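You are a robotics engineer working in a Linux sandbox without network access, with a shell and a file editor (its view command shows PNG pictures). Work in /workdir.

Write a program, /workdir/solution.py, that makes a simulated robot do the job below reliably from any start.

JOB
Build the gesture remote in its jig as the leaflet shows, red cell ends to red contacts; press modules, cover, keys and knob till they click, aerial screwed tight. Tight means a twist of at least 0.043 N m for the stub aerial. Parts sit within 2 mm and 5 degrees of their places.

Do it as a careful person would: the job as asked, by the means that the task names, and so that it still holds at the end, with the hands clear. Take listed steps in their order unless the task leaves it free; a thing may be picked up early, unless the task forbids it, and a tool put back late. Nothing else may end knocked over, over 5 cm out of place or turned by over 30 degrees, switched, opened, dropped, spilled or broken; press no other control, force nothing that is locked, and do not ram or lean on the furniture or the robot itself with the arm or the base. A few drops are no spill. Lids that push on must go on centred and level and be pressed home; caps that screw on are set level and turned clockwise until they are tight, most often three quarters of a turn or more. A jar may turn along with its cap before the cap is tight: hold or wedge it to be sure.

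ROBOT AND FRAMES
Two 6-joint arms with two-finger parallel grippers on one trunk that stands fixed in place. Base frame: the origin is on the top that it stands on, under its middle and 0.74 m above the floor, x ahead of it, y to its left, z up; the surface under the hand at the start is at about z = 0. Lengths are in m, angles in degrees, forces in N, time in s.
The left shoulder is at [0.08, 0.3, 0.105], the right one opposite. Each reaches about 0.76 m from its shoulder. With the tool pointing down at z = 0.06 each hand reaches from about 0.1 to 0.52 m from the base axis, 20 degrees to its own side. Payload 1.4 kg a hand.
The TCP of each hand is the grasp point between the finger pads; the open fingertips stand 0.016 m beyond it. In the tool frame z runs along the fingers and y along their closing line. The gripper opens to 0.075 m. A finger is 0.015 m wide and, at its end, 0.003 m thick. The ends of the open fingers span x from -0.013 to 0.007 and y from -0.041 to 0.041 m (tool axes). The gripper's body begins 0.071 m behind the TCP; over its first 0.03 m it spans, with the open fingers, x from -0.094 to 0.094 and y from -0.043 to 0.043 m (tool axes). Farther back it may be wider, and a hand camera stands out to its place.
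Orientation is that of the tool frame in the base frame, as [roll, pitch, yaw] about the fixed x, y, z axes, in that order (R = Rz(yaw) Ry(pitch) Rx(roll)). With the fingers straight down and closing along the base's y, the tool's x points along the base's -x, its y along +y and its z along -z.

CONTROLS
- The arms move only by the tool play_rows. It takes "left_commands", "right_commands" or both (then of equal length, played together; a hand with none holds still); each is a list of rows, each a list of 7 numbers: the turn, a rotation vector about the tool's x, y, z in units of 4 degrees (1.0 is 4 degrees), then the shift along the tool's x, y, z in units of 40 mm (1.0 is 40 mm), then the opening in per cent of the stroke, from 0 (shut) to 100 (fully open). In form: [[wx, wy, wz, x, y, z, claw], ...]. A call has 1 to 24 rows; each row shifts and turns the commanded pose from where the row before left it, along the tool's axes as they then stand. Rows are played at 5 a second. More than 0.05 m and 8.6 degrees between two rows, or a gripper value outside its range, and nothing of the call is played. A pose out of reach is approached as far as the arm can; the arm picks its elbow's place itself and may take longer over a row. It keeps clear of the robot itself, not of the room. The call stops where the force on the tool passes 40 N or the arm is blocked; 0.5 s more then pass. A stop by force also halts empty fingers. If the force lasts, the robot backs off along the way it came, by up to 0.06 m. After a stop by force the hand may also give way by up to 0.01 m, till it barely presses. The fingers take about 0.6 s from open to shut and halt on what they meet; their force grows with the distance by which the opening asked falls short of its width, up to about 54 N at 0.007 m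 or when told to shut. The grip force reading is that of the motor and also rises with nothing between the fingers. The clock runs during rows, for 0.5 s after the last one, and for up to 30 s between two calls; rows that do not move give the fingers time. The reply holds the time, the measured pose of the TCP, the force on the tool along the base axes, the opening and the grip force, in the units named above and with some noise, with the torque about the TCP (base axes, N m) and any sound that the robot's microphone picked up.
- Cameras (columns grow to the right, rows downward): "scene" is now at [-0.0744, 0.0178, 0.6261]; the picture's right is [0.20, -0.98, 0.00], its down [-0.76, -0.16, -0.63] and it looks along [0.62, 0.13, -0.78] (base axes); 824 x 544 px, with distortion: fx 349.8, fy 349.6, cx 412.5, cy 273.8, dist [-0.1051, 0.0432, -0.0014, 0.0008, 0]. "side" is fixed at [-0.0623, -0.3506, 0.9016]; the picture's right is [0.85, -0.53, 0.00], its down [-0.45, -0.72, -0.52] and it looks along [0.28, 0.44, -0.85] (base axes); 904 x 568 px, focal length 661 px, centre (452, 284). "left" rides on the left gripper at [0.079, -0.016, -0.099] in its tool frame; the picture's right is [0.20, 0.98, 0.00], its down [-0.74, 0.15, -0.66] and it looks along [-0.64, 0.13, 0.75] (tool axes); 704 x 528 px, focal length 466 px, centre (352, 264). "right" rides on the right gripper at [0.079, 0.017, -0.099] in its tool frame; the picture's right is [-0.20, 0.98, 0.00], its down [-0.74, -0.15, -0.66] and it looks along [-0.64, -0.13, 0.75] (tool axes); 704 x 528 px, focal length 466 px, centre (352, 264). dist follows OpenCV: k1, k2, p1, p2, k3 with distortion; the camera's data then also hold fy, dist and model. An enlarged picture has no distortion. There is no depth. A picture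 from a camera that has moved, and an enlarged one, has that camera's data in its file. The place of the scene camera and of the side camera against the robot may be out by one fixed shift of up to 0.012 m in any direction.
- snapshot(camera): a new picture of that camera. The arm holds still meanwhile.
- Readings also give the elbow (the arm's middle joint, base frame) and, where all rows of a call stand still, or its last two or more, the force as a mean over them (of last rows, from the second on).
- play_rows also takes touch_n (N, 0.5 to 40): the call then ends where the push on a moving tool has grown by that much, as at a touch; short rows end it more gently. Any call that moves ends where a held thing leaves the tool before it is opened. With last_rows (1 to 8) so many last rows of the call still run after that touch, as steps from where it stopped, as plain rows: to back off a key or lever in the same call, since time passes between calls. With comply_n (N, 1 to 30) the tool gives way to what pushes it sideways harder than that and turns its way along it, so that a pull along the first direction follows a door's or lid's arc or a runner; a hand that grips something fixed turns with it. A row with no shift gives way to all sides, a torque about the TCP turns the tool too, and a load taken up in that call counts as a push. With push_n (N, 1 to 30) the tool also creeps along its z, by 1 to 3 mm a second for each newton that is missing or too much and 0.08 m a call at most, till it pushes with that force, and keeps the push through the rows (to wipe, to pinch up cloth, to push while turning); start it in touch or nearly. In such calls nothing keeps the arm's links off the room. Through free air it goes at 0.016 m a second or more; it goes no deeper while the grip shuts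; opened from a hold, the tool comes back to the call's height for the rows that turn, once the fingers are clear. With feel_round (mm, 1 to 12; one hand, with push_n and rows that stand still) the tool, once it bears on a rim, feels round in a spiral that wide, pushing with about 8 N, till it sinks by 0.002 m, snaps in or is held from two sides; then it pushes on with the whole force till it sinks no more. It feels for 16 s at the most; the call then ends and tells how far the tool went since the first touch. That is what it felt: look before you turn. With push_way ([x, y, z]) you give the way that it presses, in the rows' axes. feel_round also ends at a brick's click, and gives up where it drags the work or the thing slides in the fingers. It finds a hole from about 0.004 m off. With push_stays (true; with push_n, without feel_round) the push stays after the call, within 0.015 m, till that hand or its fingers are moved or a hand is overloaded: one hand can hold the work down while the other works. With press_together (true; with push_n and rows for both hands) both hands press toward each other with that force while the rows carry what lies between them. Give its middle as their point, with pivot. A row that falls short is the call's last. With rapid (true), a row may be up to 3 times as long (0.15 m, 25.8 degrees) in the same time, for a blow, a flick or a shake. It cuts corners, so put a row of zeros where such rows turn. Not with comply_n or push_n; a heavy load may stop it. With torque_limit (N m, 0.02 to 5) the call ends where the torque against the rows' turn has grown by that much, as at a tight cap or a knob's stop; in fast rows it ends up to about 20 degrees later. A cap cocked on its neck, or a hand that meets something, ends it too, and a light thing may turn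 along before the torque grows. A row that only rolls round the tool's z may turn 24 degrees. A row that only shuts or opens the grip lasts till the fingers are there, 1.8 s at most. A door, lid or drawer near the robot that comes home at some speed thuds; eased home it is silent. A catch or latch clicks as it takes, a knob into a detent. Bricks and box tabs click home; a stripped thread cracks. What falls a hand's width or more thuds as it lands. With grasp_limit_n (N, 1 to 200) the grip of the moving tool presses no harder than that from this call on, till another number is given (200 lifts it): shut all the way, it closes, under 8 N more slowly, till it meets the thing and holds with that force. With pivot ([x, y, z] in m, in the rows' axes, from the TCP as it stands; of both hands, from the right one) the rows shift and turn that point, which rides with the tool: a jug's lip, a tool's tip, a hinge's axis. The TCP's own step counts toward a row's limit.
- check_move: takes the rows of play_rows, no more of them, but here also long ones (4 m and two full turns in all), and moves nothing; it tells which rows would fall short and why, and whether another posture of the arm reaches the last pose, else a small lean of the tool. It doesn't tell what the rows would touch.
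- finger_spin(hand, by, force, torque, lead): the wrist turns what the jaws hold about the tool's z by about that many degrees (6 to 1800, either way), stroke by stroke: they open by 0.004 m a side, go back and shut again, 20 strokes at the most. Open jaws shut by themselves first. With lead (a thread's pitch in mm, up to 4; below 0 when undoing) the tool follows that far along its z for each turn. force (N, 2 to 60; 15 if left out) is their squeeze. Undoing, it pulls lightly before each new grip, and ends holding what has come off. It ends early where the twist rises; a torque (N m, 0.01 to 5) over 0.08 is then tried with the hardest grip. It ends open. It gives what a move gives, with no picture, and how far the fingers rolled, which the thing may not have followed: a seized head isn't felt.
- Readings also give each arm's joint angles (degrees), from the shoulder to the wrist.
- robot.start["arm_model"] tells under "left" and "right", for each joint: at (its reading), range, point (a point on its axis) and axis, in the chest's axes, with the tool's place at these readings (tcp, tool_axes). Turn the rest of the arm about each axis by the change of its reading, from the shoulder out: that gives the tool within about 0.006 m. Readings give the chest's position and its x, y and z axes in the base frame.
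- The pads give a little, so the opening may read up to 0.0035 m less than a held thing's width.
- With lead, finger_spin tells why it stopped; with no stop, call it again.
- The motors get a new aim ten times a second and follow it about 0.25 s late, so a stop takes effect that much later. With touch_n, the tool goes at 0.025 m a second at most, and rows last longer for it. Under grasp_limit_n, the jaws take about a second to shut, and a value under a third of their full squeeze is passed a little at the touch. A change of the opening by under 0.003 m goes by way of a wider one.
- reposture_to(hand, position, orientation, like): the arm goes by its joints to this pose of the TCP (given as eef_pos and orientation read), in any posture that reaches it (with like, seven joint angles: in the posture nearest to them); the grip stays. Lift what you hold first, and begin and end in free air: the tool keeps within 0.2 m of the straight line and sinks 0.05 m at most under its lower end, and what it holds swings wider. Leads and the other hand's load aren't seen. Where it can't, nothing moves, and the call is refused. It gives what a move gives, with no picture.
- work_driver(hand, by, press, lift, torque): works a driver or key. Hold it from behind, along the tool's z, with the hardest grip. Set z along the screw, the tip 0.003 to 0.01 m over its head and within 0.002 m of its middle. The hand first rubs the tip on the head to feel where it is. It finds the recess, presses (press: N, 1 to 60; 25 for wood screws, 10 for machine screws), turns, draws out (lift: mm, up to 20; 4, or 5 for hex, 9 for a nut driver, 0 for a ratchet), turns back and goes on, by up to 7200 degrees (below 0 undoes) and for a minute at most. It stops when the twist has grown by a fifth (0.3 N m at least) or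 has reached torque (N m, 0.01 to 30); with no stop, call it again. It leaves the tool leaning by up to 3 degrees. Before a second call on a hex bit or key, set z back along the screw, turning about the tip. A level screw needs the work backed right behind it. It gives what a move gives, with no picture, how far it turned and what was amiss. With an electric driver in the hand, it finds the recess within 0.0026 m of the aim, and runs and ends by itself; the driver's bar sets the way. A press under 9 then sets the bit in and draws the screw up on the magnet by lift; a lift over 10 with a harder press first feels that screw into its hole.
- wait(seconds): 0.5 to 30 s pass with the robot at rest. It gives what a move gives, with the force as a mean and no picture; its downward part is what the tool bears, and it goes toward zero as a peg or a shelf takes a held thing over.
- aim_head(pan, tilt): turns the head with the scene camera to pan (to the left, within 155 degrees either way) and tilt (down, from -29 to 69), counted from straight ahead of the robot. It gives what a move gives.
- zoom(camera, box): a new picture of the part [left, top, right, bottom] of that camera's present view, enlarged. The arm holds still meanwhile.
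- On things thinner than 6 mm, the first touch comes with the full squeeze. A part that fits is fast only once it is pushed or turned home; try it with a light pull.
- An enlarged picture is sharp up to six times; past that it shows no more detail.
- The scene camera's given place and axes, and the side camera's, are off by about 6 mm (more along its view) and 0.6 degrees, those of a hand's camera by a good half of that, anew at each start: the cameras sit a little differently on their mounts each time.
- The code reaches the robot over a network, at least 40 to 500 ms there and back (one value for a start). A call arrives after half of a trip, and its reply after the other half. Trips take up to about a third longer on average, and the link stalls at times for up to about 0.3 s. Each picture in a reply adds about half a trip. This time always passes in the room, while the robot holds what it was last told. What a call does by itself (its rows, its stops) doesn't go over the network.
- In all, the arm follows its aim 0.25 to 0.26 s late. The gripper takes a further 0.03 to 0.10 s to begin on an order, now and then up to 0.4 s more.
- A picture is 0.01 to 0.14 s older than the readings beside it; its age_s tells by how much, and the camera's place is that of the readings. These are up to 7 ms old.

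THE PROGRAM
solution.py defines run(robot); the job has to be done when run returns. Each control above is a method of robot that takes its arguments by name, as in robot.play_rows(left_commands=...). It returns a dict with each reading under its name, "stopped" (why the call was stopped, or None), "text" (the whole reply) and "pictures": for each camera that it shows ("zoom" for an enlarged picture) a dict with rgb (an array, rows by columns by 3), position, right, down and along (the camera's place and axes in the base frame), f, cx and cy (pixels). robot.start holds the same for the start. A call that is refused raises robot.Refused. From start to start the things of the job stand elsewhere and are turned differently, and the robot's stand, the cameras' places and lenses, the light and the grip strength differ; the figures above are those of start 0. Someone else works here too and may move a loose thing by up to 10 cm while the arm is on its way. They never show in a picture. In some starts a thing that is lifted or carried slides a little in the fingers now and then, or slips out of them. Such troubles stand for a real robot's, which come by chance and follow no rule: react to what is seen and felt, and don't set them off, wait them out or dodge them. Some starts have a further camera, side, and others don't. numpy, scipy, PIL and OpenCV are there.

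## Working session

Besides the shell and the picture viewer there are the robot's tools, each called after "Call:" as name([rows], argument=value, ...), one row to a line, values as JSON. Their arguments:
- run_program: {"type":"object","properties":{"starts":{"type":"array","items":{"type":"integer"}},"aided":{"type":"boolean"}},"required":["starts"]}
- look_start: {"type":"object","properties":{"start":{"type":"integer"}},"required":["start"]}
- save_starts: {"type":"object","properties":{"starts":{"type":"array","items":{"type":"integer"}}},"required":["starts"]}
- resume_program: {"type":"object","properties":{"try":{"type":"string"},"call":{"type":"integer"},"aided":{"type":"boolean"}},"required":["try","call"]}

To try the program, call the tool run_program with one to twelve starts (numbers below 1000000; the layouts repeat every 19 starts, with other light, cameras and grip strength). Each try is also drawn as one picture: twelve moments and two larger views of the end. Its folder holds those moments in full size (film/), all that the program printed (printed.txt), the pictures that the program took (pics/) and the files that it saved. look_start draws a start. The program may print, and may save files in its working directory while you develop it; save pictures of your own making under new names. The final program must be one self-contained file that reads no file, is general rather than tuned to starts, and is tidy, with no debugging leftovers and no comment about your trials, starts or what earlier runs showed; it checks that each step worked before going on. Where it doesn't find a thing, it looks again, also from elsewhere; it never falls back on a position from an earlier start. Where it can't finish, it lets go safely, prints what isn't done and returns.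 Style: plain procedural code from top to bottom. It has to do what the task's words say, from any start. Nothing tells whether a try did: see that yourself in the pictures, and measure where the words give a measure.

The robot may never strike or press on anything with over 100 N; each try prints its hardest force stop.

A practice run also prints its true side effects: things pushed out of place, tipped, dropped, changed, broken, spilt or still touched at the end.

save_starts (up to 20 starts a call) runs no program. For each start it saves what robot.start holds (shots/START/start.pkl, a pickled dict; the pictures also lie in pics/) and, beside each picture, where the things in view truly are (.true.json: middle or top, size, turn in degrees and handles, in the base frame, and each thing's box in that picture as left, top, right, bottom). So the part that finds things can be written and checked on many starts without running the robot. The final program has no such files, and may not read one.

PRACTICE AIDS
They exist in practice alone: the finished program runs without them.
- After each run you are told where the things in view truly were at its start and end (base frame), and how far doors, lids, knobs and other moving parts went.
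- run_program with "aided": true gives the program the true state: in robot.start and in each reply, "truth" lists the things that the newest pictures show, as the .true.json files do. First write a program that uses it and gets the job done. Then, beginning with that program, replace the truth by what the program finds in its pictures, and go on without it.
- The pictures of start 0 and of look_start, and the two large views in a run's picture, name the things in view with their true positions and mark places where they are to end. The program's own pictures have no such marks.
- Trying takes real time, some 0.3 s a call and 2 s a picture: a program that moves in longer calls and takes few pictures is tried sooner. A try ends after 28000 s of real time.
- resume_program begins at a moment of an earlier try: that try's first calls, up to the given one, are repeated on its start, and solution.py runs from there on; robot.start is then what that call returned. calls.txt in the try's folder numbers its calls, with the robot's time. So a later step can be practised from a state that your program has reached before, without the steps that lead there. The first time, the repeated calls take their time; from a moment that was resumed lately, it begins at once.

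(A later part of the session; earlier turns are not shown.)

Call:
run_program(starts=[133,136,138,140,142,143,146,148,149,150,151,162])

```text
start 133: the program ran to its end; ended at 1444 s after 819 calls; force stops 0; side effects: none; picture: runs/033_start133/film.png
truly, at the start (base frame, m): red-tipped cell middle [0.148, 0.19, 0.007], turned 166.0 degrees; red-tipped cell middle [0.273, 0.256, 0.025], turned 97.0 degrees; red-tipped cell middle [0.213, 0.564, 0.007], turned -173.0 degrees; main board middle [0.44, 0.375, 0.043], turned -90.0 degrees; tilt module middle [0.229, -0.246, 0.006], turned -22.0 degrees; screen module middle [0.483, 0.044, 0.025], turned 98.0 degrees; radio module middle [0.19, -0.113, 0.007], turned 111.0 degrees; buzzer middle [0.348, 0.417, 0.025], turned 110.0 degrees; remote cover middle [0.403, -0.147, 0.036], turned 0.0 degrees; blue key cap middle [0.161, -0.164, 0.006], turned -3.0 degrees; purple key cap middle [0.213, 0.234, 0.024], turned -155.0 degrees; yellow key cap middle [0.211, -0.159, 0.024], turned 48.0 degrees; green key cap middle [0.145, 0.004, 0.006], turned -137.0 degrees; red key cap middle [0.262, 0.047, 0.024], turned -23.0 degrees; white key cap middle [0.156, 0.121, 0.006], turned 164.0 degrees; speed knob middle [0.171, 0.235, 0.008], turned 62.0 degrees
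truly, at the end (base frame, m): red-tipped cell middle [0.378, 0.16, 0.028], turned -90.0 degrees; red-tipped cell middle [0.322, 0.16, 0.028], turned -90.0 degrees; main board middle [0.35, 0.16, 0.052], turned -90.0 degrees; screen module middle [0.378, 0.16, 0.046], turned 89.0 degrees; radio module middle [0.38, 0.117, 0.045], turned -91.0 degrees; buzzer middle [0.331, 0.193, 0.046], turned -180.0 degrees; remote cover middle [0.35, 0.16, 0.049], turned -91.0 degrees; blue key cap middle [0.346, 0.168, 0.064], turned -34.0 degrees; purple key cap middle [0.346, 0.138, 0.064], turned -153.0 degrees; yellow key cap middle [0.346, 0.108, 0.064], turned -73.0 degrees; green key cap middle [0.317, 0.168, 0.064], turned 39.0 degrees; red key cap middle [0.317, 0.138, 0.064], turned 38.0 degrees; white key cap middle [0.317, 0.108, 0.064], turned 167.0 degrees; speed knob middle [0.331, 0.22, 0.066], turned 153.0 degrees; stub aerial middle [0.384, 0.091, 0.098], turned 116.0 degrees; yellow duster middle [0.138, -0.572, 0.026], its own corners [[0.203, -0.639, 0.014], [0.099, -0.653, 0.009], [0.035, -0.514, 0.024], [0.228, -0.545, 0.019]], 29% lying open
The remote is built.

start 136: the program ran to its end; ended at 1287 s after 839 calls; force stops 0; side effects: none; picture: runs/033_start136/film.png
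truly, at the start (base frame, m): red-tipped cell middle [0.101, 0.109, 0.007], turned -17.0 degrees; red-tipped cell middle [0.146, 0.047, 0.021], turned 8.0 degrees; red-tipped cell middle [0.17, 0.137, 0.025], turned -160.0 degrees; main board middle [0.39, 0.275, 0.043], turned -90.0 degrees; tilt module middle [0.4, -0.03, 0.024], turned -174.0 degrees; screen module middle [0.205, 0.05, 0.025], turned -89.0 degrees; radio module middle [0.136, -0.13, 0.009], turned -53.0 degrees; buzzer middle [0.226, 0.43, 0.008], turned 28.0 degrees; remote cover middle [0.358, -0.22, 0.036], turned 86.0 degrees; blue key cap middle [0.188, -0.038, 0.024], turned 0.0 degrees; purple key cap middle [0.386, 0.05, 0.024], turned 79.0 degrees; yellow key cap middle [0.155, -0.303, 0.006], turned 137.0 degrees; green key cap middle [0.138, -0.087, 0.008], turned -66.0 degrees; red key cap middle [0.193, -0.313, 0.006], turned 171.0 degrees; white key cap middle [0.09, -0.094, 0.006], turned 35.0 degrees; speed knob middle [0.188, 0.382, 0.026], turned -47.0 degrees
truly, at the end (base frame, m): red-tipped cell middle [0.272, 0.06, 0.028], turned -90.0 degrees; red-tipped cell middle [0.328, 0.06, 0.028], turned -90.0 degrees; red-tipped cell middle [0.3, 0.06, 0.028], turned 90.0 degrees; main board middle [0.3, 0.061, 0.052], turned -91.0 degrees; tilt module middle [0.331, 0.105, 0.045], turned 89.0 degrees; screen module middle [0.328, 0.06, 0.046], turned -91.0 degrees; radio module middle [0.33, 0.017, 0.045], turned 90.0 degrees; buzzer middle [0.281, 0.094, 0.046], turned 1.0 degrees; remote cover middle [0.3, 0.06, 0.049], turned -90.0 degrees; blue key cap middle [0.296, 0.069, 0.064], turned -50.0 degrees; purple key cap middle [0.296, 0.039, 0.064], turned 79.0 degrees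; yellow key cap middle [0.296, 0.009, 0.064], turned 121.0 degrees; green key cap middle [0.267, 0.069, 0.064], turned 133.0 degrees; red key cap middle [0.267, 0.039, 0.064], turned 0.0 degrees; white key cap middle [0.267, 0.009, 0.064], turned 16.0 degrees; speed knob middle [0.281, 0.121, 0.066], turned 101.0 degrees
The remote is built.

start 138: the program ran to its end; ended at 1344 s after 834 calls; force stops 0; side effects: none; picture: runs/033_start138/film.png
truly, at the start (base frame, m): red-tipped cell middle [0.157, 0.222, 0.007], turned 69.0 degrees; red-tipped cell middle [0.437, 0.15, 0.025], turned 110.0 degrees; red-tipped cell middle [0.394, 0.38, 0.025], turned 10.0 degrees; main board middle [0.315, 0.216, 0.037], turned 172.0 degrees; tilt module middle [0.51, 0.068, 0.024], turned 129.0 degrees; screen module middle [0.293, -0.304, 0.007], turned -17.0 degrees; radio module middle [0.331, -0.134, 0.025], turned 40.0 degrees; buzzer middle [0.346, -0.052, 0.025], turned 31.0 degrees; remote cover middle [0.44, -0.155, 0.036], turned -90.0 degrees; blue key cap middle [0.159, -0.214, 0.006], turned 12.0 degrees; purple key cap middle [0.172, -0.037, 0.006], turned 47.0 degrees; yellow key cap middle [0.254, 0.076, 0.024], turned -13.0 degrees; green key cap middle [0.187, 0.045, 0.006], turned 100.0 degrees; red key cap middle [0.188, -0.17, 0.006], turned -149.0 degrees; white key cap middle [0.36, -0.315, 0.006], turned -23.0 degrees; speed knob middle [0.262, 0.04, 0.026], turned -169.0 degrees
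truly, at the end (base frame, m): red-tipped cell middle [0.323, 0.061, 0.028], turned -90.0 degrees; red-tipped cell middle [0.35, 0.061, 0.028], turned 90.0 degrees; red-tipped cell middle [0.378, 0.06, 0.028], turned -90.0 degrees; main board middle [0.35, 0.061, 0.052], turned -91.0 degrees; tilt module middle [0.381, 0.105, 0.045], turned -92.0 degrees; screen module middle [0.378, 0.06, 0.046], turned -91.0 degrees; radio module middle [0.38, 0.017, 0.045], turned 89.0 degrees; buzzer middle [0.331, 0.094, 0.046], turned -90.0 degrees; remote cover middle [0.35, 0.06, 0.049], turned -90.0 degrees; blue key cap middle [0.346, 0.069, 0.064], turned 178.0 degrees; purple key cap middle [0.346, 0.039, 0.064], turned -121.0 degrees; yellow key cap middle [0.346, 0.009, 0.064], turned 153.0 degrees; green key cap middle [0.317, 0.069, 0.064], turned -38.0 degrees; red key cap middle [0.317, 0.039, 0.064], turned -169.0 degrees; white key cap middle [0.317, 0.009, 0.064], turned -41.0 degrees; speed knob middle [0.331, 0.121, 0.066], turned -155.0 degrees
The remote is built.

start 140: the program ran to its end; ended at 1638 s after 1033 calls; force stops 0; side effects: none; picture: runs/033_start140/film.png
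truly, at the start (base frame, m): red-tipped cell middle [0.146, 0.222, 0.007], turned 165.0 degrees; red-tipped cell middle [0.142, -0.095, 0.007], turned 157.0 degrees; red-tipped cell middle [0.337, 0.341, 0.025], turned 59.0 degrees; main board middle [0.44, 0.275, 0.043], turned -90.0 degrees; tilt module middle [0.227, 0.207, 0.024], turned 45.0 degrees; screen module middle [0.182, 0.016, 0.009], turned -69.0 degrees; radio module middle [0.268, -0.226, 0.025], turned -2.0 degrees; buzzer middle [0.246, 0.108, 0.025], turned 175.0 degrees; remote cover middle [0.426, -0.14, 0.036], turned -107.0 degrees; blue key cap middle [0.357, -0.286, 0.008], turned -180.0 degrees; purple key cap middle [0.143, -0.135, 0.006], turned -87.0 degrees; yellow key cap middle [0.18, -0.13, 0.006], turned 157.0 degrees; green key cap middle [0.393, -0.275, 0.024], turned 171.0 degrees; red key cap middle [0.19, -0.224, 0.006], turned -96.0 degrees; white key cap middle [0.31, -0.261, 0.024], turned 35.0 degrees; speed knob middle [0.369, 0.418, 0.012], turned 3.0 degrees
truly, at the end (base frame, m): red-tipped cell middle [0.322, 0.06, 0.028], turned -90.0 degrees; red-tipped cell middle [0.35, 0.06, 0.028], turned 90.0 degrees; red-tipped cell middle [0.378, 0.06, 0.028], turned -90.0 degrees; main board middle [0.35, 0.06, 0.052], turned -91.0 degrees; tilt module middle [0.381, 0.104, 0.045], turned 88.0 degrees; screen module middle [0.378, 0.059, 0.046], turned 90.0 degrees; radio module middle [0.38, 0.016, 0.045], turned 88.0 degrees; buzzer middle [0.33, 0.093, 0.046], turned -1.0 degrees; remote cover middle [0.35, 0.06, 0.049], turned -90.0 degrees; blue key cap middle [0.346, 0.068, 0.064], turned -74.0 degrees; purple key cap middle [0.346, 0.038, 0.064], turned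 -91.0 degrees; yellow key cap middle [0.345, 0.008, 0.064], turned -96.0 degrees; green key cap middle [0.317, 0.068, 0.064], turned 30.0 degrees; red key cap middle [0.317, 0.038, 0.064], turned -21.0 degrees; white key cap middle [0.316, 0.008, 0.064], turned 37.0 degrees; speed knob middle [0.331, 0.12, 0.066], turned 53.0 degrees
Trying again: the screen module did not go in.
The remote is built.

start 142: the program ran to its end; ended at 1415 s after 970 calls; force stops 0; side effects: none; picture: runs/033_start142/film.png
truly, at the start (base frame, m): red-tipped cell middle [0.162, -0.039, 0.007], turned -82.0 degrees; red-tipped cell middle [0.457, -0.24, 0.025], turned 8.0 degrees; red-tipped cell middle [0.133, -0.164, 0.007], turned 136.0 degrees; main board middle [0.44, 0.075, 0.043], turned -90.0 degrees; tilt module middle [0.166, 0.03, 0.006], turned -72.0 degrees; screen module middle [0.247, -0.202, 0.025], turned -48.0 degrees; radio module middle [0.245, -0.087, 0.025], turned -20.0 degrees; buzzer middle [0.481, -0.128, 0.025], turned 150.0 degrees; remote cover middle [0.44, -0.355, 0.036], turned -90.0 degrees; blue key cap middle [0.177, -0.448, 0.006], turned 119.0 degrees; purple key cap middle [0.188, -0.298, 0.008], turned 86.0 degrees; yellow key cap middle [0.428, -0.491, 0.008], turned 38.0 degrees; green key cap middle [0.194, -0.358, 0.006], turned 117.0 degrees; red key cap middle [0.244, -0.545, 0.006], turned 107.0 degrees; white key cap middle [0.345, -0.44, 0.024], turned 30.0 degrees; speed knob middle [0.407, 0.198, 0.026], turned -162.0 degrees
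truly, at the end (base frame, m): red-tipped cell middle [0.35, -0.14, 0.028], turned 89.0 degrees; red-tipped cell middle [0.378, -0.14, 0.028], turned -90.0 degrees; red-tipped cell middle [0.322, -0.14, 0.028], turned -90.0 degrees; main board middle [0.35, -0.14, 0.052], turned -91.0 degrees; tilt module middle [0.381, -0.095, 0.046], turned -90.0 degrees; screen module middle [0.378, -0.14, 0.046], turned -91.0 degrees; radio module middle [0.38, -0.183, 0.045], turned 89.0 degrees; buzzer middle [0.33, -0.107, 0.046], turned 89.0 degrees; remote cover middle [0.35, -0.14, 0.049], turned -90.0 degrees; blue key cap middle [0.346, -0.132, 0.064], turned 173.0 degrees; purple key cap middle [0.346, -0.162, 0.064], turned -14.0 degrees; yellow key cap middle [0.346, -0.192, 0.064], turned -30.0 degrees; green key cap middle [0.317, -0.132, 0.064], turned -117.0 degrees; red key cap middle [0.317, -0.162, 0.064], turned 71.0 degrees; white key cap middle [0.317, -0.192, 0.064], turned -165.0 degrees; speed knob middle [0.331, -0.08, 0.066], turned -115.0 degrees
Trying again: the fingers did not get round the cell.
Trying again: the yellow key was cornered.
Trying again: the green key was cornered.
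Trying again: the green key was cornered.
Trying again: the green key was cornered.
Trying again: the red key is not where it was.
Trying again: a pose is out of reach.
The remote is built.

start 143: the program ran to its end; ended at 1001 s after 509 calls; force stops 0; side effects: none; picture: runs/033_start143/film.png
truly, at the start (base frame, m): red-tipped cell middle [0.28, -0.213, 0.025], turned 131.0 degrees; red-tipped cell middle [0.287, 0.189, 0.025], turned 126.0 degrees; red-tipped cell middle [0.113, 0.306, 0.007], turned -105.0 degrees; main board middle [0.44, 0.175, 0.043], turned -90.0 degrees; tilt module middle [0.142, -0.062, 0.006], turned -25.0 degrees; screen module middle [0.177, -0.173, 0.009], turned 148.0 degrees; radio module middle [0.5, 0.006, 0.025], turned 148.0 degrees; buzzer middle [0.319, 0.282, 0.025], turned 118.0 degrees; remote cover middle [0.433, -0.294, 0.036], turned 7.0 degrees; blue key cap middle [0.215, -0.018, 0.024], turned -26.0 degrees; purple key cap middle [0.348, -0.429, 0.006], turned 78.0 degrees; yellow key cap middle [0.211, -0.362, 0.024], turned 82.0 degrees; green key cap middle [0.346, -0.173, 0.024], turned 113.0 degrees; red key cap middle [0.218, -0.12, 0.024], turned 124.0 degrees; white key cap middle [0.217, -0.268, 0.024], turned -47.0 degrees; speed knob middle [0.165, 0.209, 0.008], turned 134.0 degrees
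truly, at the end (base frame, m): red-tipped cell middle [0.351, -0.041, 0.028], turned 90.0 degrees; red-tipped cell middle [0.322, -0.041, 0.028], turned -90.0 degrees; main board middle [0.351, -0.04, 0.052], turned -90.0 degrees; tilt module middle [0.381, 0.005, 0.045], turned 88.0 degrees; screen module middle [0.379, -0.04, 0.046], turned 90.0 degrees; radio module middle [0.381, -0.083, 0.045], turned 92.0 degrees; buzzer middle [0.319, 0.282, 0.025], turned 118.0 degrees; remote cover middle [0.365, -0.297, 0.036], turned 7.0 degrees; blue key cap middle [0.215, -0.018, 0.024], turned -25.0 degrees; purple key cap middle [0.348, -0.429, 0.006], turned 78.0 degrees; yellow key cap middle [0.211, -0.362, 0.024], turned 82.0 degrees; green key cap middle [0.346, -0.173, 0.024], turned 113.0 degrees; red key cap middle [0.218, -0.12, 0.024], turned 124.0 degrees; white key cap middle [0.217, -0.268, 0.024], turned -46.0 degrees; speed knob middle [0.165, 0.209, 0.008], turned 134.0 degrees; stub aerial middle [0.275, 0.255, 0.059], turned -92.0 degrees
Trying again: the cell was cornered.
Trying again: the cell was cornered.
Trying again: the screen module was cornered.
Trying again: the screen module is not where it was.
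Trying again: no way to grip the buzzer.
Trying again: no way to grip the buzzer.
Trying again: no way to grip the buzzer.
Trying again: no way to grip the buzzer.
Trying again: no way to grip the buzzer.
Trying again: no way to grip the buzzer.
Trying again: no way to grip the buzzer.
Trying again: no way to grip the buzzer.
Trying again: no way to grip the buzzer.
Trying again: no way to grip the buzzer.
Trying again: no way to grip the buzzer.
Trying again: no way to grip the buzzer.
Stopped: gave up on the buzzer.
Not fitted: buzzer, cover, blue key, purple key, yellow key, green key, red key, white key, knob, aerial.

start 146: the program ran to its end; ended at 1318 s after 855 calls; force stops 0; side effects: none; picture: runs/033_start146/film.png
truly, at the start (base frame, m): red-tipped cell middle [0.21, 0.077, 0.025], turned 170.0 degrees; red-tipped cell middle [0.232, -0.059, 0.025], turned -1.0 degrees; red-tipped cell middle [0.149, -0.104, 0.007], turned 163.0 degrees; main board middle [0.44, 0.175, 0.043], turned -90.0 degrees; tilt module middle [0.338, -0.266, 0.024], turned -94.0 degrees; screen module middle [0.343, -0.371, 0.025], turned -152.0 degrees; radio module middle [0.158, -0.169, 0.007], turned 64.0 degrees; buzzer middle [0.439, -0.11, 0.025], turned 2.0 degrees; remote cover middle [0.44, -0.255, 0.036], turned -90.0 degrees; blue key cap middle [0.32, -0.43, 0.006], turned 90.0 degrees; purple key cap middle [0.248, -0.088, 0.024], turned -94.0 degrees; yellow key cap middle [0.149, -0.068, 0.006], turned 81.0 degrees; green key cap middle [0.202, -0.414, 0.006], turned -83.0 degrees; red key cap middle [0.168, -0.384, 0.006], turned -41.0 degrees; white key cap middle [0.26, -0.387, 0.008], turned -175.0 degrees; speed knob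 middle [0.229, 0.106, 0.026], turned -49.0 degrees
truly, at the end (base frame, m): red-tipped cell middle [0.378, -0.041, 0.028], turned -90.0 degrees; red-tipped cell middle [0.35, -0.041, 0.028], turned 90.0 degrees; red-tipped cell middle [0.322, -0.04, 0.028], turned -90.0 degrees; main board middle [0.35, -0.04, 0.052], turned -91.0 degrees; tilt module middle [0.381, 0.005, 0.045], turned -89.0 degrees; screen module middle [0.378, -0.04, 0.046], turned 89.0 degrees; radio module middle [0.38, -0.083, 0.045], turned 89.0 degrees; buzzer middle [0.33, -0.007, 0.046], turned 90.0 degrees; remote cover middle [0.35, -0.04, 0.049], turned -91.0 degrees; blue key cap middle [0.346, -0.032, 0.064], turned 97.0 degrees; purple key cap middle [0.346, -0.062, 0.064], turned -95.0 degrees; yellow key cap middle [0.345, -0.092, 0.064], turned 2.0 degrees; green key cap middle [0.317, -0.032, 0.064], turned 80.0 degrees; red key cap middle [0.317, -0.062, 0.064], turned 31.0 degrees; white key cap middle [0.316, -0.092, 0.064], turned -51.0 degrees; speed knob middle [0.331, 0.02, 0.066], turned -67.0 degrees
Trying again: the screen module is not where it was.
Trying again: the white key was cornered.
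Trying again: the white key was cornered.
Trying again: the fingers missed the white key.
The remote is built.

start 148: the program ran to its end; ended at 1486 s after 891 calls; force stops 0; side effects: none; picture: runs/033_start148/film.png
truly, at the start (base frame, m): red-tipped cell middle [0.167, -0.171, 0.007], turned 153.0 degrees; red-tipped cell middle [0.353, 0.335, 0.025], turned -7.0 degrees; red-tipped cell middle [0.212, 0.043, 0.025], turned 103.0 degrees; main board middle [0.44, 0.225, 0.043], turned -90.0 degrees; tilt module middle [0.267, 0.033, 0.024], turned 1.0 degrees; screen module middle [0.252, -0.048, 0.025], turned -65.0 degrees; radio module middle [0.211, 0.108, 0.025], turned -6.0 degrees; buzzer middle [0.148, -0.038, 0.007], turned -157.0 degrees; remote cover middle [0.418, -0.229, 0.036], turned -4.0 degrees; blue key cap middle [0.513, -0.139, 0.024], turned -57.0 degrees; purple key cap middle [0.445, 0.016, 0.024], turned 159.0 degrees; yellow key cap middle [0.357, -0.132, 0.024], turned -15.0 degrees; green key cap middle [0.298, -0.347, 0.006], turned -172.0 degrees; red key cap middle [0.243, -0.3, 0.024], turned -113.0 degrees; white key cap middle [0.148, -0.09, 0.006], turned 118.0 degrees; speed knob middle [0.225, 0.374, 0.008], turned -162.0 degrees
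truly, at the end (base frame, m): red-tipped cell middle [0.322, 0.011, 0.028], turned -90.0 degrees; red-tipped cell middle [0.378, 0.01, 0.028], turned -90.0 degrees; red-tipped cell middle [0.35, 0.011, 0.028], turned 90.0 degrees; main board middle [0.35, 0.01, 0.052], turned -91.0 degrees; tilt module middle [0.381, 0.055, 0.045], turned -92.0 degrees; screen module middle [0.378, 0.01, 0.046], turned -91.0 degrees; radio module middle [0.38, -0.033, 0.045], turned 90.0 degrees; buzzer middle [0.33, 0.044, 0.046], turned -91.0 degrees; remote cover middle [0.35, 0.01, 0.049], turned -90.0 degrees; blue key cap middle [0.346, 0.018, 0.064], turned -164.0 degrees; purple key cap middle [0.346, -0.012, 0.064], turned 42.0 degrees; yellow key cap middle [0.345, -0.042, 0.064], turned 148.0 degrees; green key cap middle [0.317, 0.019, 0.064], turned -132.0 degrees; red key cap middle [0.317, -0.011, 0.064], turned 7.0 degrees; white key cap middle [0.316, -0.041, 0.064], turned 115.0 degrees; speed knob middle [0.331, 0.071, 0.066], turned -133.0 degrees
Trying again: the fingers missed the blue key.
Trying again: the blue key is not where it was.
The remote is built.

start 149: the program ran to its end; ended at 1649 s after 903 calls; force stops 0; side effects: none; picture: runs/033_start149/film.png
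truly, at the start (base frame, m): red-tipped cell middle [0.454, -0.094, 0.025], turned 136.0 degrees; red-tipped cell middle [0.207, 0.126, 0.025], turned -23.0 degrees; red-tipped cell middle [0.141, 0.003, 0.007], turned -178.0 degrees; main board middle [0.44, 0.175, 0.043], turned -90.0 degrees; tilt module middle [0.369, 0.096, 0.024], turned -157.0 degrees; screen module middle [0.187, -0.288, 0.012], turned 43.0 degrees; radio module middle [0.439, 0.008, 0.025], turned 99.0 degrees; buzzer middle [0.359, 0.18, 0.025], turned 130.0 degrees; remote cover middle [0.44, -0.313, 0.036], turned -99.0 degrees; blue key cap middle [0.332, -0.239, 0.024], turned 127.0 degrees; purple key cap middle [0.219, 0.017, 0.024], turned -148.0 degrees; yellow key cap middle [0.336, -0.34, 0.024], turned 45.0 degrees; green key cap middle [0.266, -0.35, 0.024], turned -90.0 degrees; white key cap middle [0.153, -0.212, 0.006], turned -18.0 degrees; speed knob middle [0.284, 0.323, 0.008], turned 61.0 degrees; stub aerial middle [0.275, 0.255, 0.059], turned -90.0 degrees
truly, at the end (base frame, m): red-tipped cell middle [0.322, -0.039, 0.028], turned -90.0 degrees; red-tipped cell middle [0.378, -0.04, 0.028], turned -90.0 degrees; red-tipped cell middle [0.35, -0.039, 0.028], turned 90.0 degrees; main board middle [0.35, -0.039, 0.052], turned -91.0 degrees; tilt module middle [0.38, 0.005, 0.045], turned 89.0 degrees; screen module middle [0.378, -0.04, 0.047], turned -91.0 degrees; radio module middle [0.379, -0.083, 0.045], turned 89.0 degrees; buzzer middle [0.33, -0.006, 0.046], turned 90.0 degrees; remote cover middle [0.35, -0.04, 0.049], turned -90.0 degrees; blue key cap middle [0.346, -0.031, 0.064], turned 38.0 degrees; purple key cap middle [0.346, -0.061,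 0.064], turned -141.0 degrees; yellow key cap middle [0.345, -0.091, 0.064], turned -29.0 degrees; green key cap middle [0.317, -0.031, 0.064], turned 106.0 degrees; red key cap middle [0.317, -0.061, 0.064], turned 130.0 degrees; white key cap middle [0.316, -0.091, 0.064], turned -94.0 degrees; speed knob middle [0.331, 0.021, 0.066], turned -154.0 degrees
Trying again: the screen module was cornered.
Trying again: the aerial is not where it was.
The remote is built.

start 150: the program ran to its end; ended at 1451 s after 1007 calls; force stops 0; side effects: none; picture: runs/033_start150/film.png
truly, at the start (base frame, m): red-tipped cell middle [0.512, 0.194, 0.025], turned 83.0 degrees; red-tipped cell middle [0.442, -0.037, 0.025], turned -76.0 degrees; red-tipped cell middle [0.498, -0.001, 0.025], turned -168.0 degrees; main board middle [0.44, 0.175, 0.043], turned -90.0 degrees; tilt module middle [0.303, -0.164, 0.024], turned 28.0 degrees; screen module middle [0.358, 0.086, 0.025], turned 80.0 degrees; radio module middle [0.191, -0.398, 0.007], turned 66.0 degrees; buzzer middle [0.362, 0.316, 0.007], turned 80.0 degrees; remote cover middle [0.463, -0.233, 0.036], turned 93.0 degrees; blue key cap middle [0.332, -0.271, 0.024], turned -14.0 degrees; purple key cap middle [0.233, -0.003, 0.024], turned -47.0 degrees; yellow key cap middle [0.213, -0.096, 0.024], turned -116.0 degrees; green key cap middle [0.16, -0.128, 0.006], turned -118.0 degrees; red key cap middle [0.33, -0.376, 0.024], turned -73.0 degrees; white key cap middle [0.18, -0.304, 0.006], turned 36.0 degrees; speed knob middle [0.145, -0.015, 0.008], turned -144.0 degrees
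truly, at the end (base frame, m): main board middle [0.351, -0.041, 0.052], turned -90.0 degrees; tilt module middle [0.381, 0.004, 0.045], turned 92.0 degrees; screen module middle [0.379, -0.04, 0.046], turned 90.0 degrees; radio module middle [0.381, -0.084, 0.045], turned 89.0 degrees; buzzer middle [0.331, -0.008, 0.046], turned -180.0 degrees; remote cover middle [0.35, -0.04, 0.049], turned -90.0 degrees; blue key cap middle [0.347, -0.033, 0.064], turned -104.0 degrees; purple key cap middle [0.347, -0.063, 0.064], turned -47.0 degrees; yellow key cap middle [0.347, -0.093, 0.064], turned 170.0 degrees; green key cap middle [0.318, -0.032, 0.064], turned 46.0 degrees; red key cap middle [0.318, -0.062, 0.064], turned -3.0 degrees; white key cap middle [0.318, -0.092, 0.064], turned 7.0 degrees; speed knob middle [0.331, 0.019, 0.066], turned -173.0 degrees; stub aerial middle [0.385, -0.11, 0.098], turned -44.0 degrees; yellow duster middle [0.138, -0.772, 0.026], its own corners [[0.203, -0.839, 0.014], [0.099, -0.853, 0.009], [0.035, -0.714, 0.024], [0.228, -0.745, 0.019]], 29% lying open; grey washing tray middle [0.21, -0.82, 0.015], turned -90.0 degrees
Trying again: the tilt module slipped from the fingers.
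Trying again: the buzzer lies awkwardly in the fingers.
The remote is built.

start 151: the program ran to its end; ended at 1303 s after 810 calls; force stops 0; side effects: none; picture: runs/033_start151/film.png
truly, at the start (base frame, m): red-tipped cell middle [0.166, 0.062, 0.007], turned -166.0 degrees; red-tipped cell middle [0.484, 0.065, 0.025], turned -91.0 degrees; red-tipped cell middle [0.225, 0.36, 0.025], turned -74.0 degrees; main board middle [0.44, 0.275, 0.043], turned -90.0 degrees; tilt module middle [0.231, 0.123, 0.024], turned -28.0 degrees; screen module middle [0.173, -0.124, 0.007], turned 154.0 degrees; radio module middle [0.245, -0.251, 0.025], turned 117.0 degrees; buzzer middle [0.458, -0.016, 0.025], turned -48.0 degrees; remote cover middle [0.426, -0.212, 0.036], turned -120.0 degrees; blue key cap middle [0.285, -0.046, 0.024], turned -180.0 degrees; purple key cap middle [0.302, -0.338, 0.006], turned 151.0 degrees; yellow key cap middle [0.367, -0.064, 0.024], turned -12.0 degrees; green key cap middle [0.191, -0.17, 0.008], turned -111.0 degrees; red key cap middle [0.268, -0.33, 0.006], turned -167.0 degrees; white key cap middle [0.161, 0.101, 0.006], turned 150.0 degrees; speed knob middle [0.325, 0.376, 0.026], turned -90.0 degrees
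truly, at the end (base frame, m): red-tipped cell middle [0.35, 0.061, 0.028], turned 90.0 degrees; red-tipped cell middle [0.378, 0.061, 0.028], turned -90.0 degrees; main board middle [0.35, 0.061, 0.052], turned -91.0 degrees; tilt module middle [0.381, 0.105, 0.045], turned -93.0 degrees; screen module middle [0.378, 0.06, 0.046], turned 89.0 degrees; radio module middle [0.38, 0.017, 0.046], turned -90.0 degrees; buzzer middle [0.33, 0.094, 0.046], turned -102.0 degrees; remote cover middle [0.35, 0.06, 0.049], turned -90.0 degrees; blue key cap middle [0.346, 0.069, 0.064], turned -100.0 degrees; purple key cap middle [0.346, 0.039, 0.064], turned -109.0 degrees; yellow key cap middle [0.346, 0.009, 0.064], turned -84.0 degrees; green key cap middle [0.317, 0.069, 0.064], turned 158.0 degrees; red key cap middle [0.317, 0.039, 0.064], turned 7.0 degrees; white key cap middle [0.317, 0.009, 0.064], turned 56.0 degrees; speed knob middle [0.331, 0.121, 0.066], turned 121.0 degrees; stub aerial middle [0.383, -0.009, 0.098], turned 10.0 degrees
Trying again: the cell slipped from the fingers.
Trying again: no way to grip the blue key.
The remote is built.

start 162: the program ran to its end; ended at 1064 s after 583 calls; force stops 0; side effects: none; picture: runs/033_start162/film.png
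truly, at the start (base frame, m): red-tipped cell middle [0.28, -0.213, 0.025], turned 131.0 degrees; red-tipped cell middle [0.287, 0.189, 0.025], turned 126.0 degrees; red-tipped cell middle [0.113, 0.306, 0.007], turned -105.0 degrees; main board middle [0.44, 0.175, 0.043], turned -90.0 degrees; tilt module middle [0.142, -0.062, 0.006], turned -25.0 degrees; screen module middle [0.177, -0.173, 0.009], turned 148.0 degrees; radio module middle [0.5, 0.006, 0.025], turned 148.0 degrees; buzzer middle [0.319, 0.282, 0.025], turned 118.0 degrees; remote cover middle [0.433, -0.294, 0.036], turned 7.0 degrees; blue key cap middle [0.215, -0.018, 0.024], turned -26.0 degrees; purple key cap middle [0.348, -0.429, 0.006], turned 78.0 degrees; yellow key cap middle [0.211, -0.362, 0.024], turned 82.0 degrees; green key cap middle [0.346, -0.173, 0.024], turned 113.0 degrees; red key cap middle [0.218, -0.12, 0.024], turned 124.0 degrees; white key cap middle [0.217, -0.268, 0.024], turned -47.0 degrees; speed knob middle [0.165, 0.209, 0.008], turned 134.0 degrees
truly, at the end (base frame, m): red-tipped cell middle [0.379, -0.039, 0.028], turned -90.0 degrees; red-tipped cell middle [0.322, -0.04, 0.028], turned -90.0 degrees; red-tipped cell middle [0.113, 0.306, 0.007], turned -105.0 degrees; main board middle [0.44, 0.175, 0.043], turned -90.0 degrees; tilt module middle [0.142, -0.062, 0.006], turned -25.0 degrees; screen module middle [0.177, -0.173, 0.009], turned 148.0 degrees; radio module middle [0.5, 0.006, 0.025], turned 148.0 degrees; buzzer middle [0.319, 0.282, 0.025], turned 118.0 degrees; remote cover middle [0.433, -0.294, 0.036], turned 7.0 degrees; blue key cap middle [0.215, -0.018, 0.024], turned -25.0 degrees; purple key cap middle [0.348, -0.429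, 0.006], turned 78.0 degrees; yellow key cap middle [0.211, -0.362, 0.024], turned 82.0 degrees; green key cap middle [0.346, -0.173, 0.024], turned 113.0 degrees; red key cap middle [0.218, -0.12, 0.024], turned 124.0 degrees; white key cap middle [0.217, -0.268, 0.024], turned -47.0 degrees; speed knob middle [0.165, 0.209, 0.008], turned 134.0 degrees
Trying again: a pose is out of reach.
Trying again: the cell is not where it was.
Trying again: the cell is not where it was.
Trying again: the cell is not where it was.
Trying again: the cell is not where it was.
Trying again: no way to grip the cell.
Trying again: no way to grip the cell.
Trying again: no way to grip the cell.
Trying again: no way to grip the cell.
Trying again: no way to grip the cell.
Trying again: the fingers missed the cell.
Trying again: the cell is not where it was.
Trying again: the cell is not where it was.
Trying again: the cell is not where it was.
Trying again: the cell is not where it was.
Stopped: gave up on the cell.
Not fitted: cell, board, screen module, tilt module, radio module, buzzer, cover, blue key, purple key, yellow key, green key, red key, white key, knob, aerial.
```

```bash
cd /workdir && ls && ls runs | tail -15 && wc -l src/* && cat lg && df -h /workdir | tail -1
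```

```text
build.py
dev
lg
old
pics
runs
shots
solution.py
src
start0
032_start126
032_start128
032_start130
033_start133
033_start136
033_start138
033_start140
033_start142
033_start143
033_start146
033_start148
033_start149
033_start150
033_start151
033_start162
    13 src/00_head.py
   168 src/10_geometry.py
    83 src/15_things.py
    94 src/17_parts.py
   119 src/20_arm.py
    50 src/25_colours.py
   216 src/30_edges.py
   182 src/40_room.py
   191 src/45_motion.py
   207 src/50_views.py
   343 src/55_find.py
   235 src/60_plan.py
   186 src/70_skills.py
   290 src/75_fit.py
   114 src/90_run.py
  2491 total
#!/bin/bash
# lg RUN START [tail n] [pattern]
grep -v '  search\|  view' $(ls -d /workdir/runs/$(printf %03d $1)_start$2 /workdir/runs/$(printf %03d $1)_start$2_* 2>/dev/null | head -1)/log.txt | grep -E "${4:-.}" | tail -${3:-40} | cut -c1-${W:-190}
/dev/vda        252G  6.9G   75G   9% /
```

```bash
cd /workdir && ./lg 33 143 600 'buzzer' | cut -c1-220 | tail -70
```

```text
  836   93 found buzzer [317.4 -87.2 25.1] 0.07 0.72 0.88
  836   93 plan buzzer none [317.4 -87.2 25.2] 0.07
  840   94 outline buzzer 0.00
  840   94 look buzzer None None None None
  840   94 ERR 450 no way to grip the buzzer 
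  840   94 checkpoint 450 after buzzer
  840   95 plan buzzer none [317.4 -87.2 25.2] 0.07
  847   96 outline buzzer 0.00
  847   96 look buzzer None None None None
  847   97 ERR 453 no way to grip the buzzer 
  847   97 checkpoint 453 after buzzer
  847   97 plan buzzer none [317.4 -87.2 25.2] 0.07
  854   98 look buzzer (0.68 0.60) [-1.0 -5.1 0.2] 5.32 17.43
  854  100 ERR 455 no way to grip the buzzer 
  854  100 checkpoint 455 after buzzer
  854  100 plan buzzer none [316.1 -92.2 26.0] 5.32
  861  101 look buzzer (0.45 0.43) [-0.9 -1.6 0.2] 6.38 18.25
  861  103 ERR 457 no way to grip the buzzer 
  861  103 checkpoint 457 after buzzer
  861  103 plan buzzer none [315.3 -93.8 26.0] 6.38
  868  104 outline buzzer 0.00
  868  104 look buzzer None None None None
  868  107 ERR 460 no way to grip the buzzer 
  868  107 checkpoint 460 after buzzer
  868  108 plan buzzer none [315.3 -93.8 26.0] 6.38
  878  109 look buzzer (0.65 0.53) [0.6 -4.2 0.8] 4.06 18.91
  878  112 ERR 462 no way to grip the buzzer 
  878  112 checkpoint 462 after buzzer
  923  116 plan buzzer none [316.2 -98.1 25.8] 4.06
  928  117 look buzzer (0.58 0.55) [-1.2 4.6 0.7] 3.96 18.71
  928  121 ERR 493 no way to grip the buzzer 
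  928  121 checkpoint 493 after buzzer
  928  122 plan buzzer none [315.4 -93.3 25.8] 3.96
  939  123 outline buzzer 0.00
  939  123 look buzzer None None None None
  939  126 ERR 496 no way to grip the buzzer 
  939  126 checkpoint 496 after buzzer
  939  127 plan buzzer none [315.4 -93.3 25.8] 3.96
  950  128 look buzzer (0.53 0.50) [0.4 -4.1 0.0] 3.92 18.01
  950  133 ERR 498 no way to grip the buzzer 
  950  133 checkpoint 498 after buzzer
  950  134 plan buzzer none [315.8 -97.4 25.8] 3.92
  960  135 look buzzer (0.38 0.43) [-0.8 -2.3 0.8] 4.01 18.92
  960  141 ERR 500 no way to grip the buzzer 
  960  141 checkpoint 500 after buzzer
  960  142 plan buzzer none [315.3 -99.5 25.7] 4.01
  972  143 outline buzzer 0.00
  972  143 look buzzer None None None None
  972  149 ERR 503 no way to grip the buzzer 
  972  149 checkpoint 503 after buzzer
  972  150 plan buzzer none [315.3 -99.5 25.7] 4.01
  986  151 look buzzer (0.55 0.44) [0.4 1.8 1.3] 19.97 17.15
  986  156 ERR 505 no way to grip the buzzer 
  986  156 checkpoint 505 after buzzer
  986  156 ERR 505 gave up on the buzzer 
 1000  156 END 508 ['buzzer', 'cover', 'blue key', 'purple key', 'yellow key', 'green key', 'red key', 'white key', 'knob', 'aerial'] MB 714
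```

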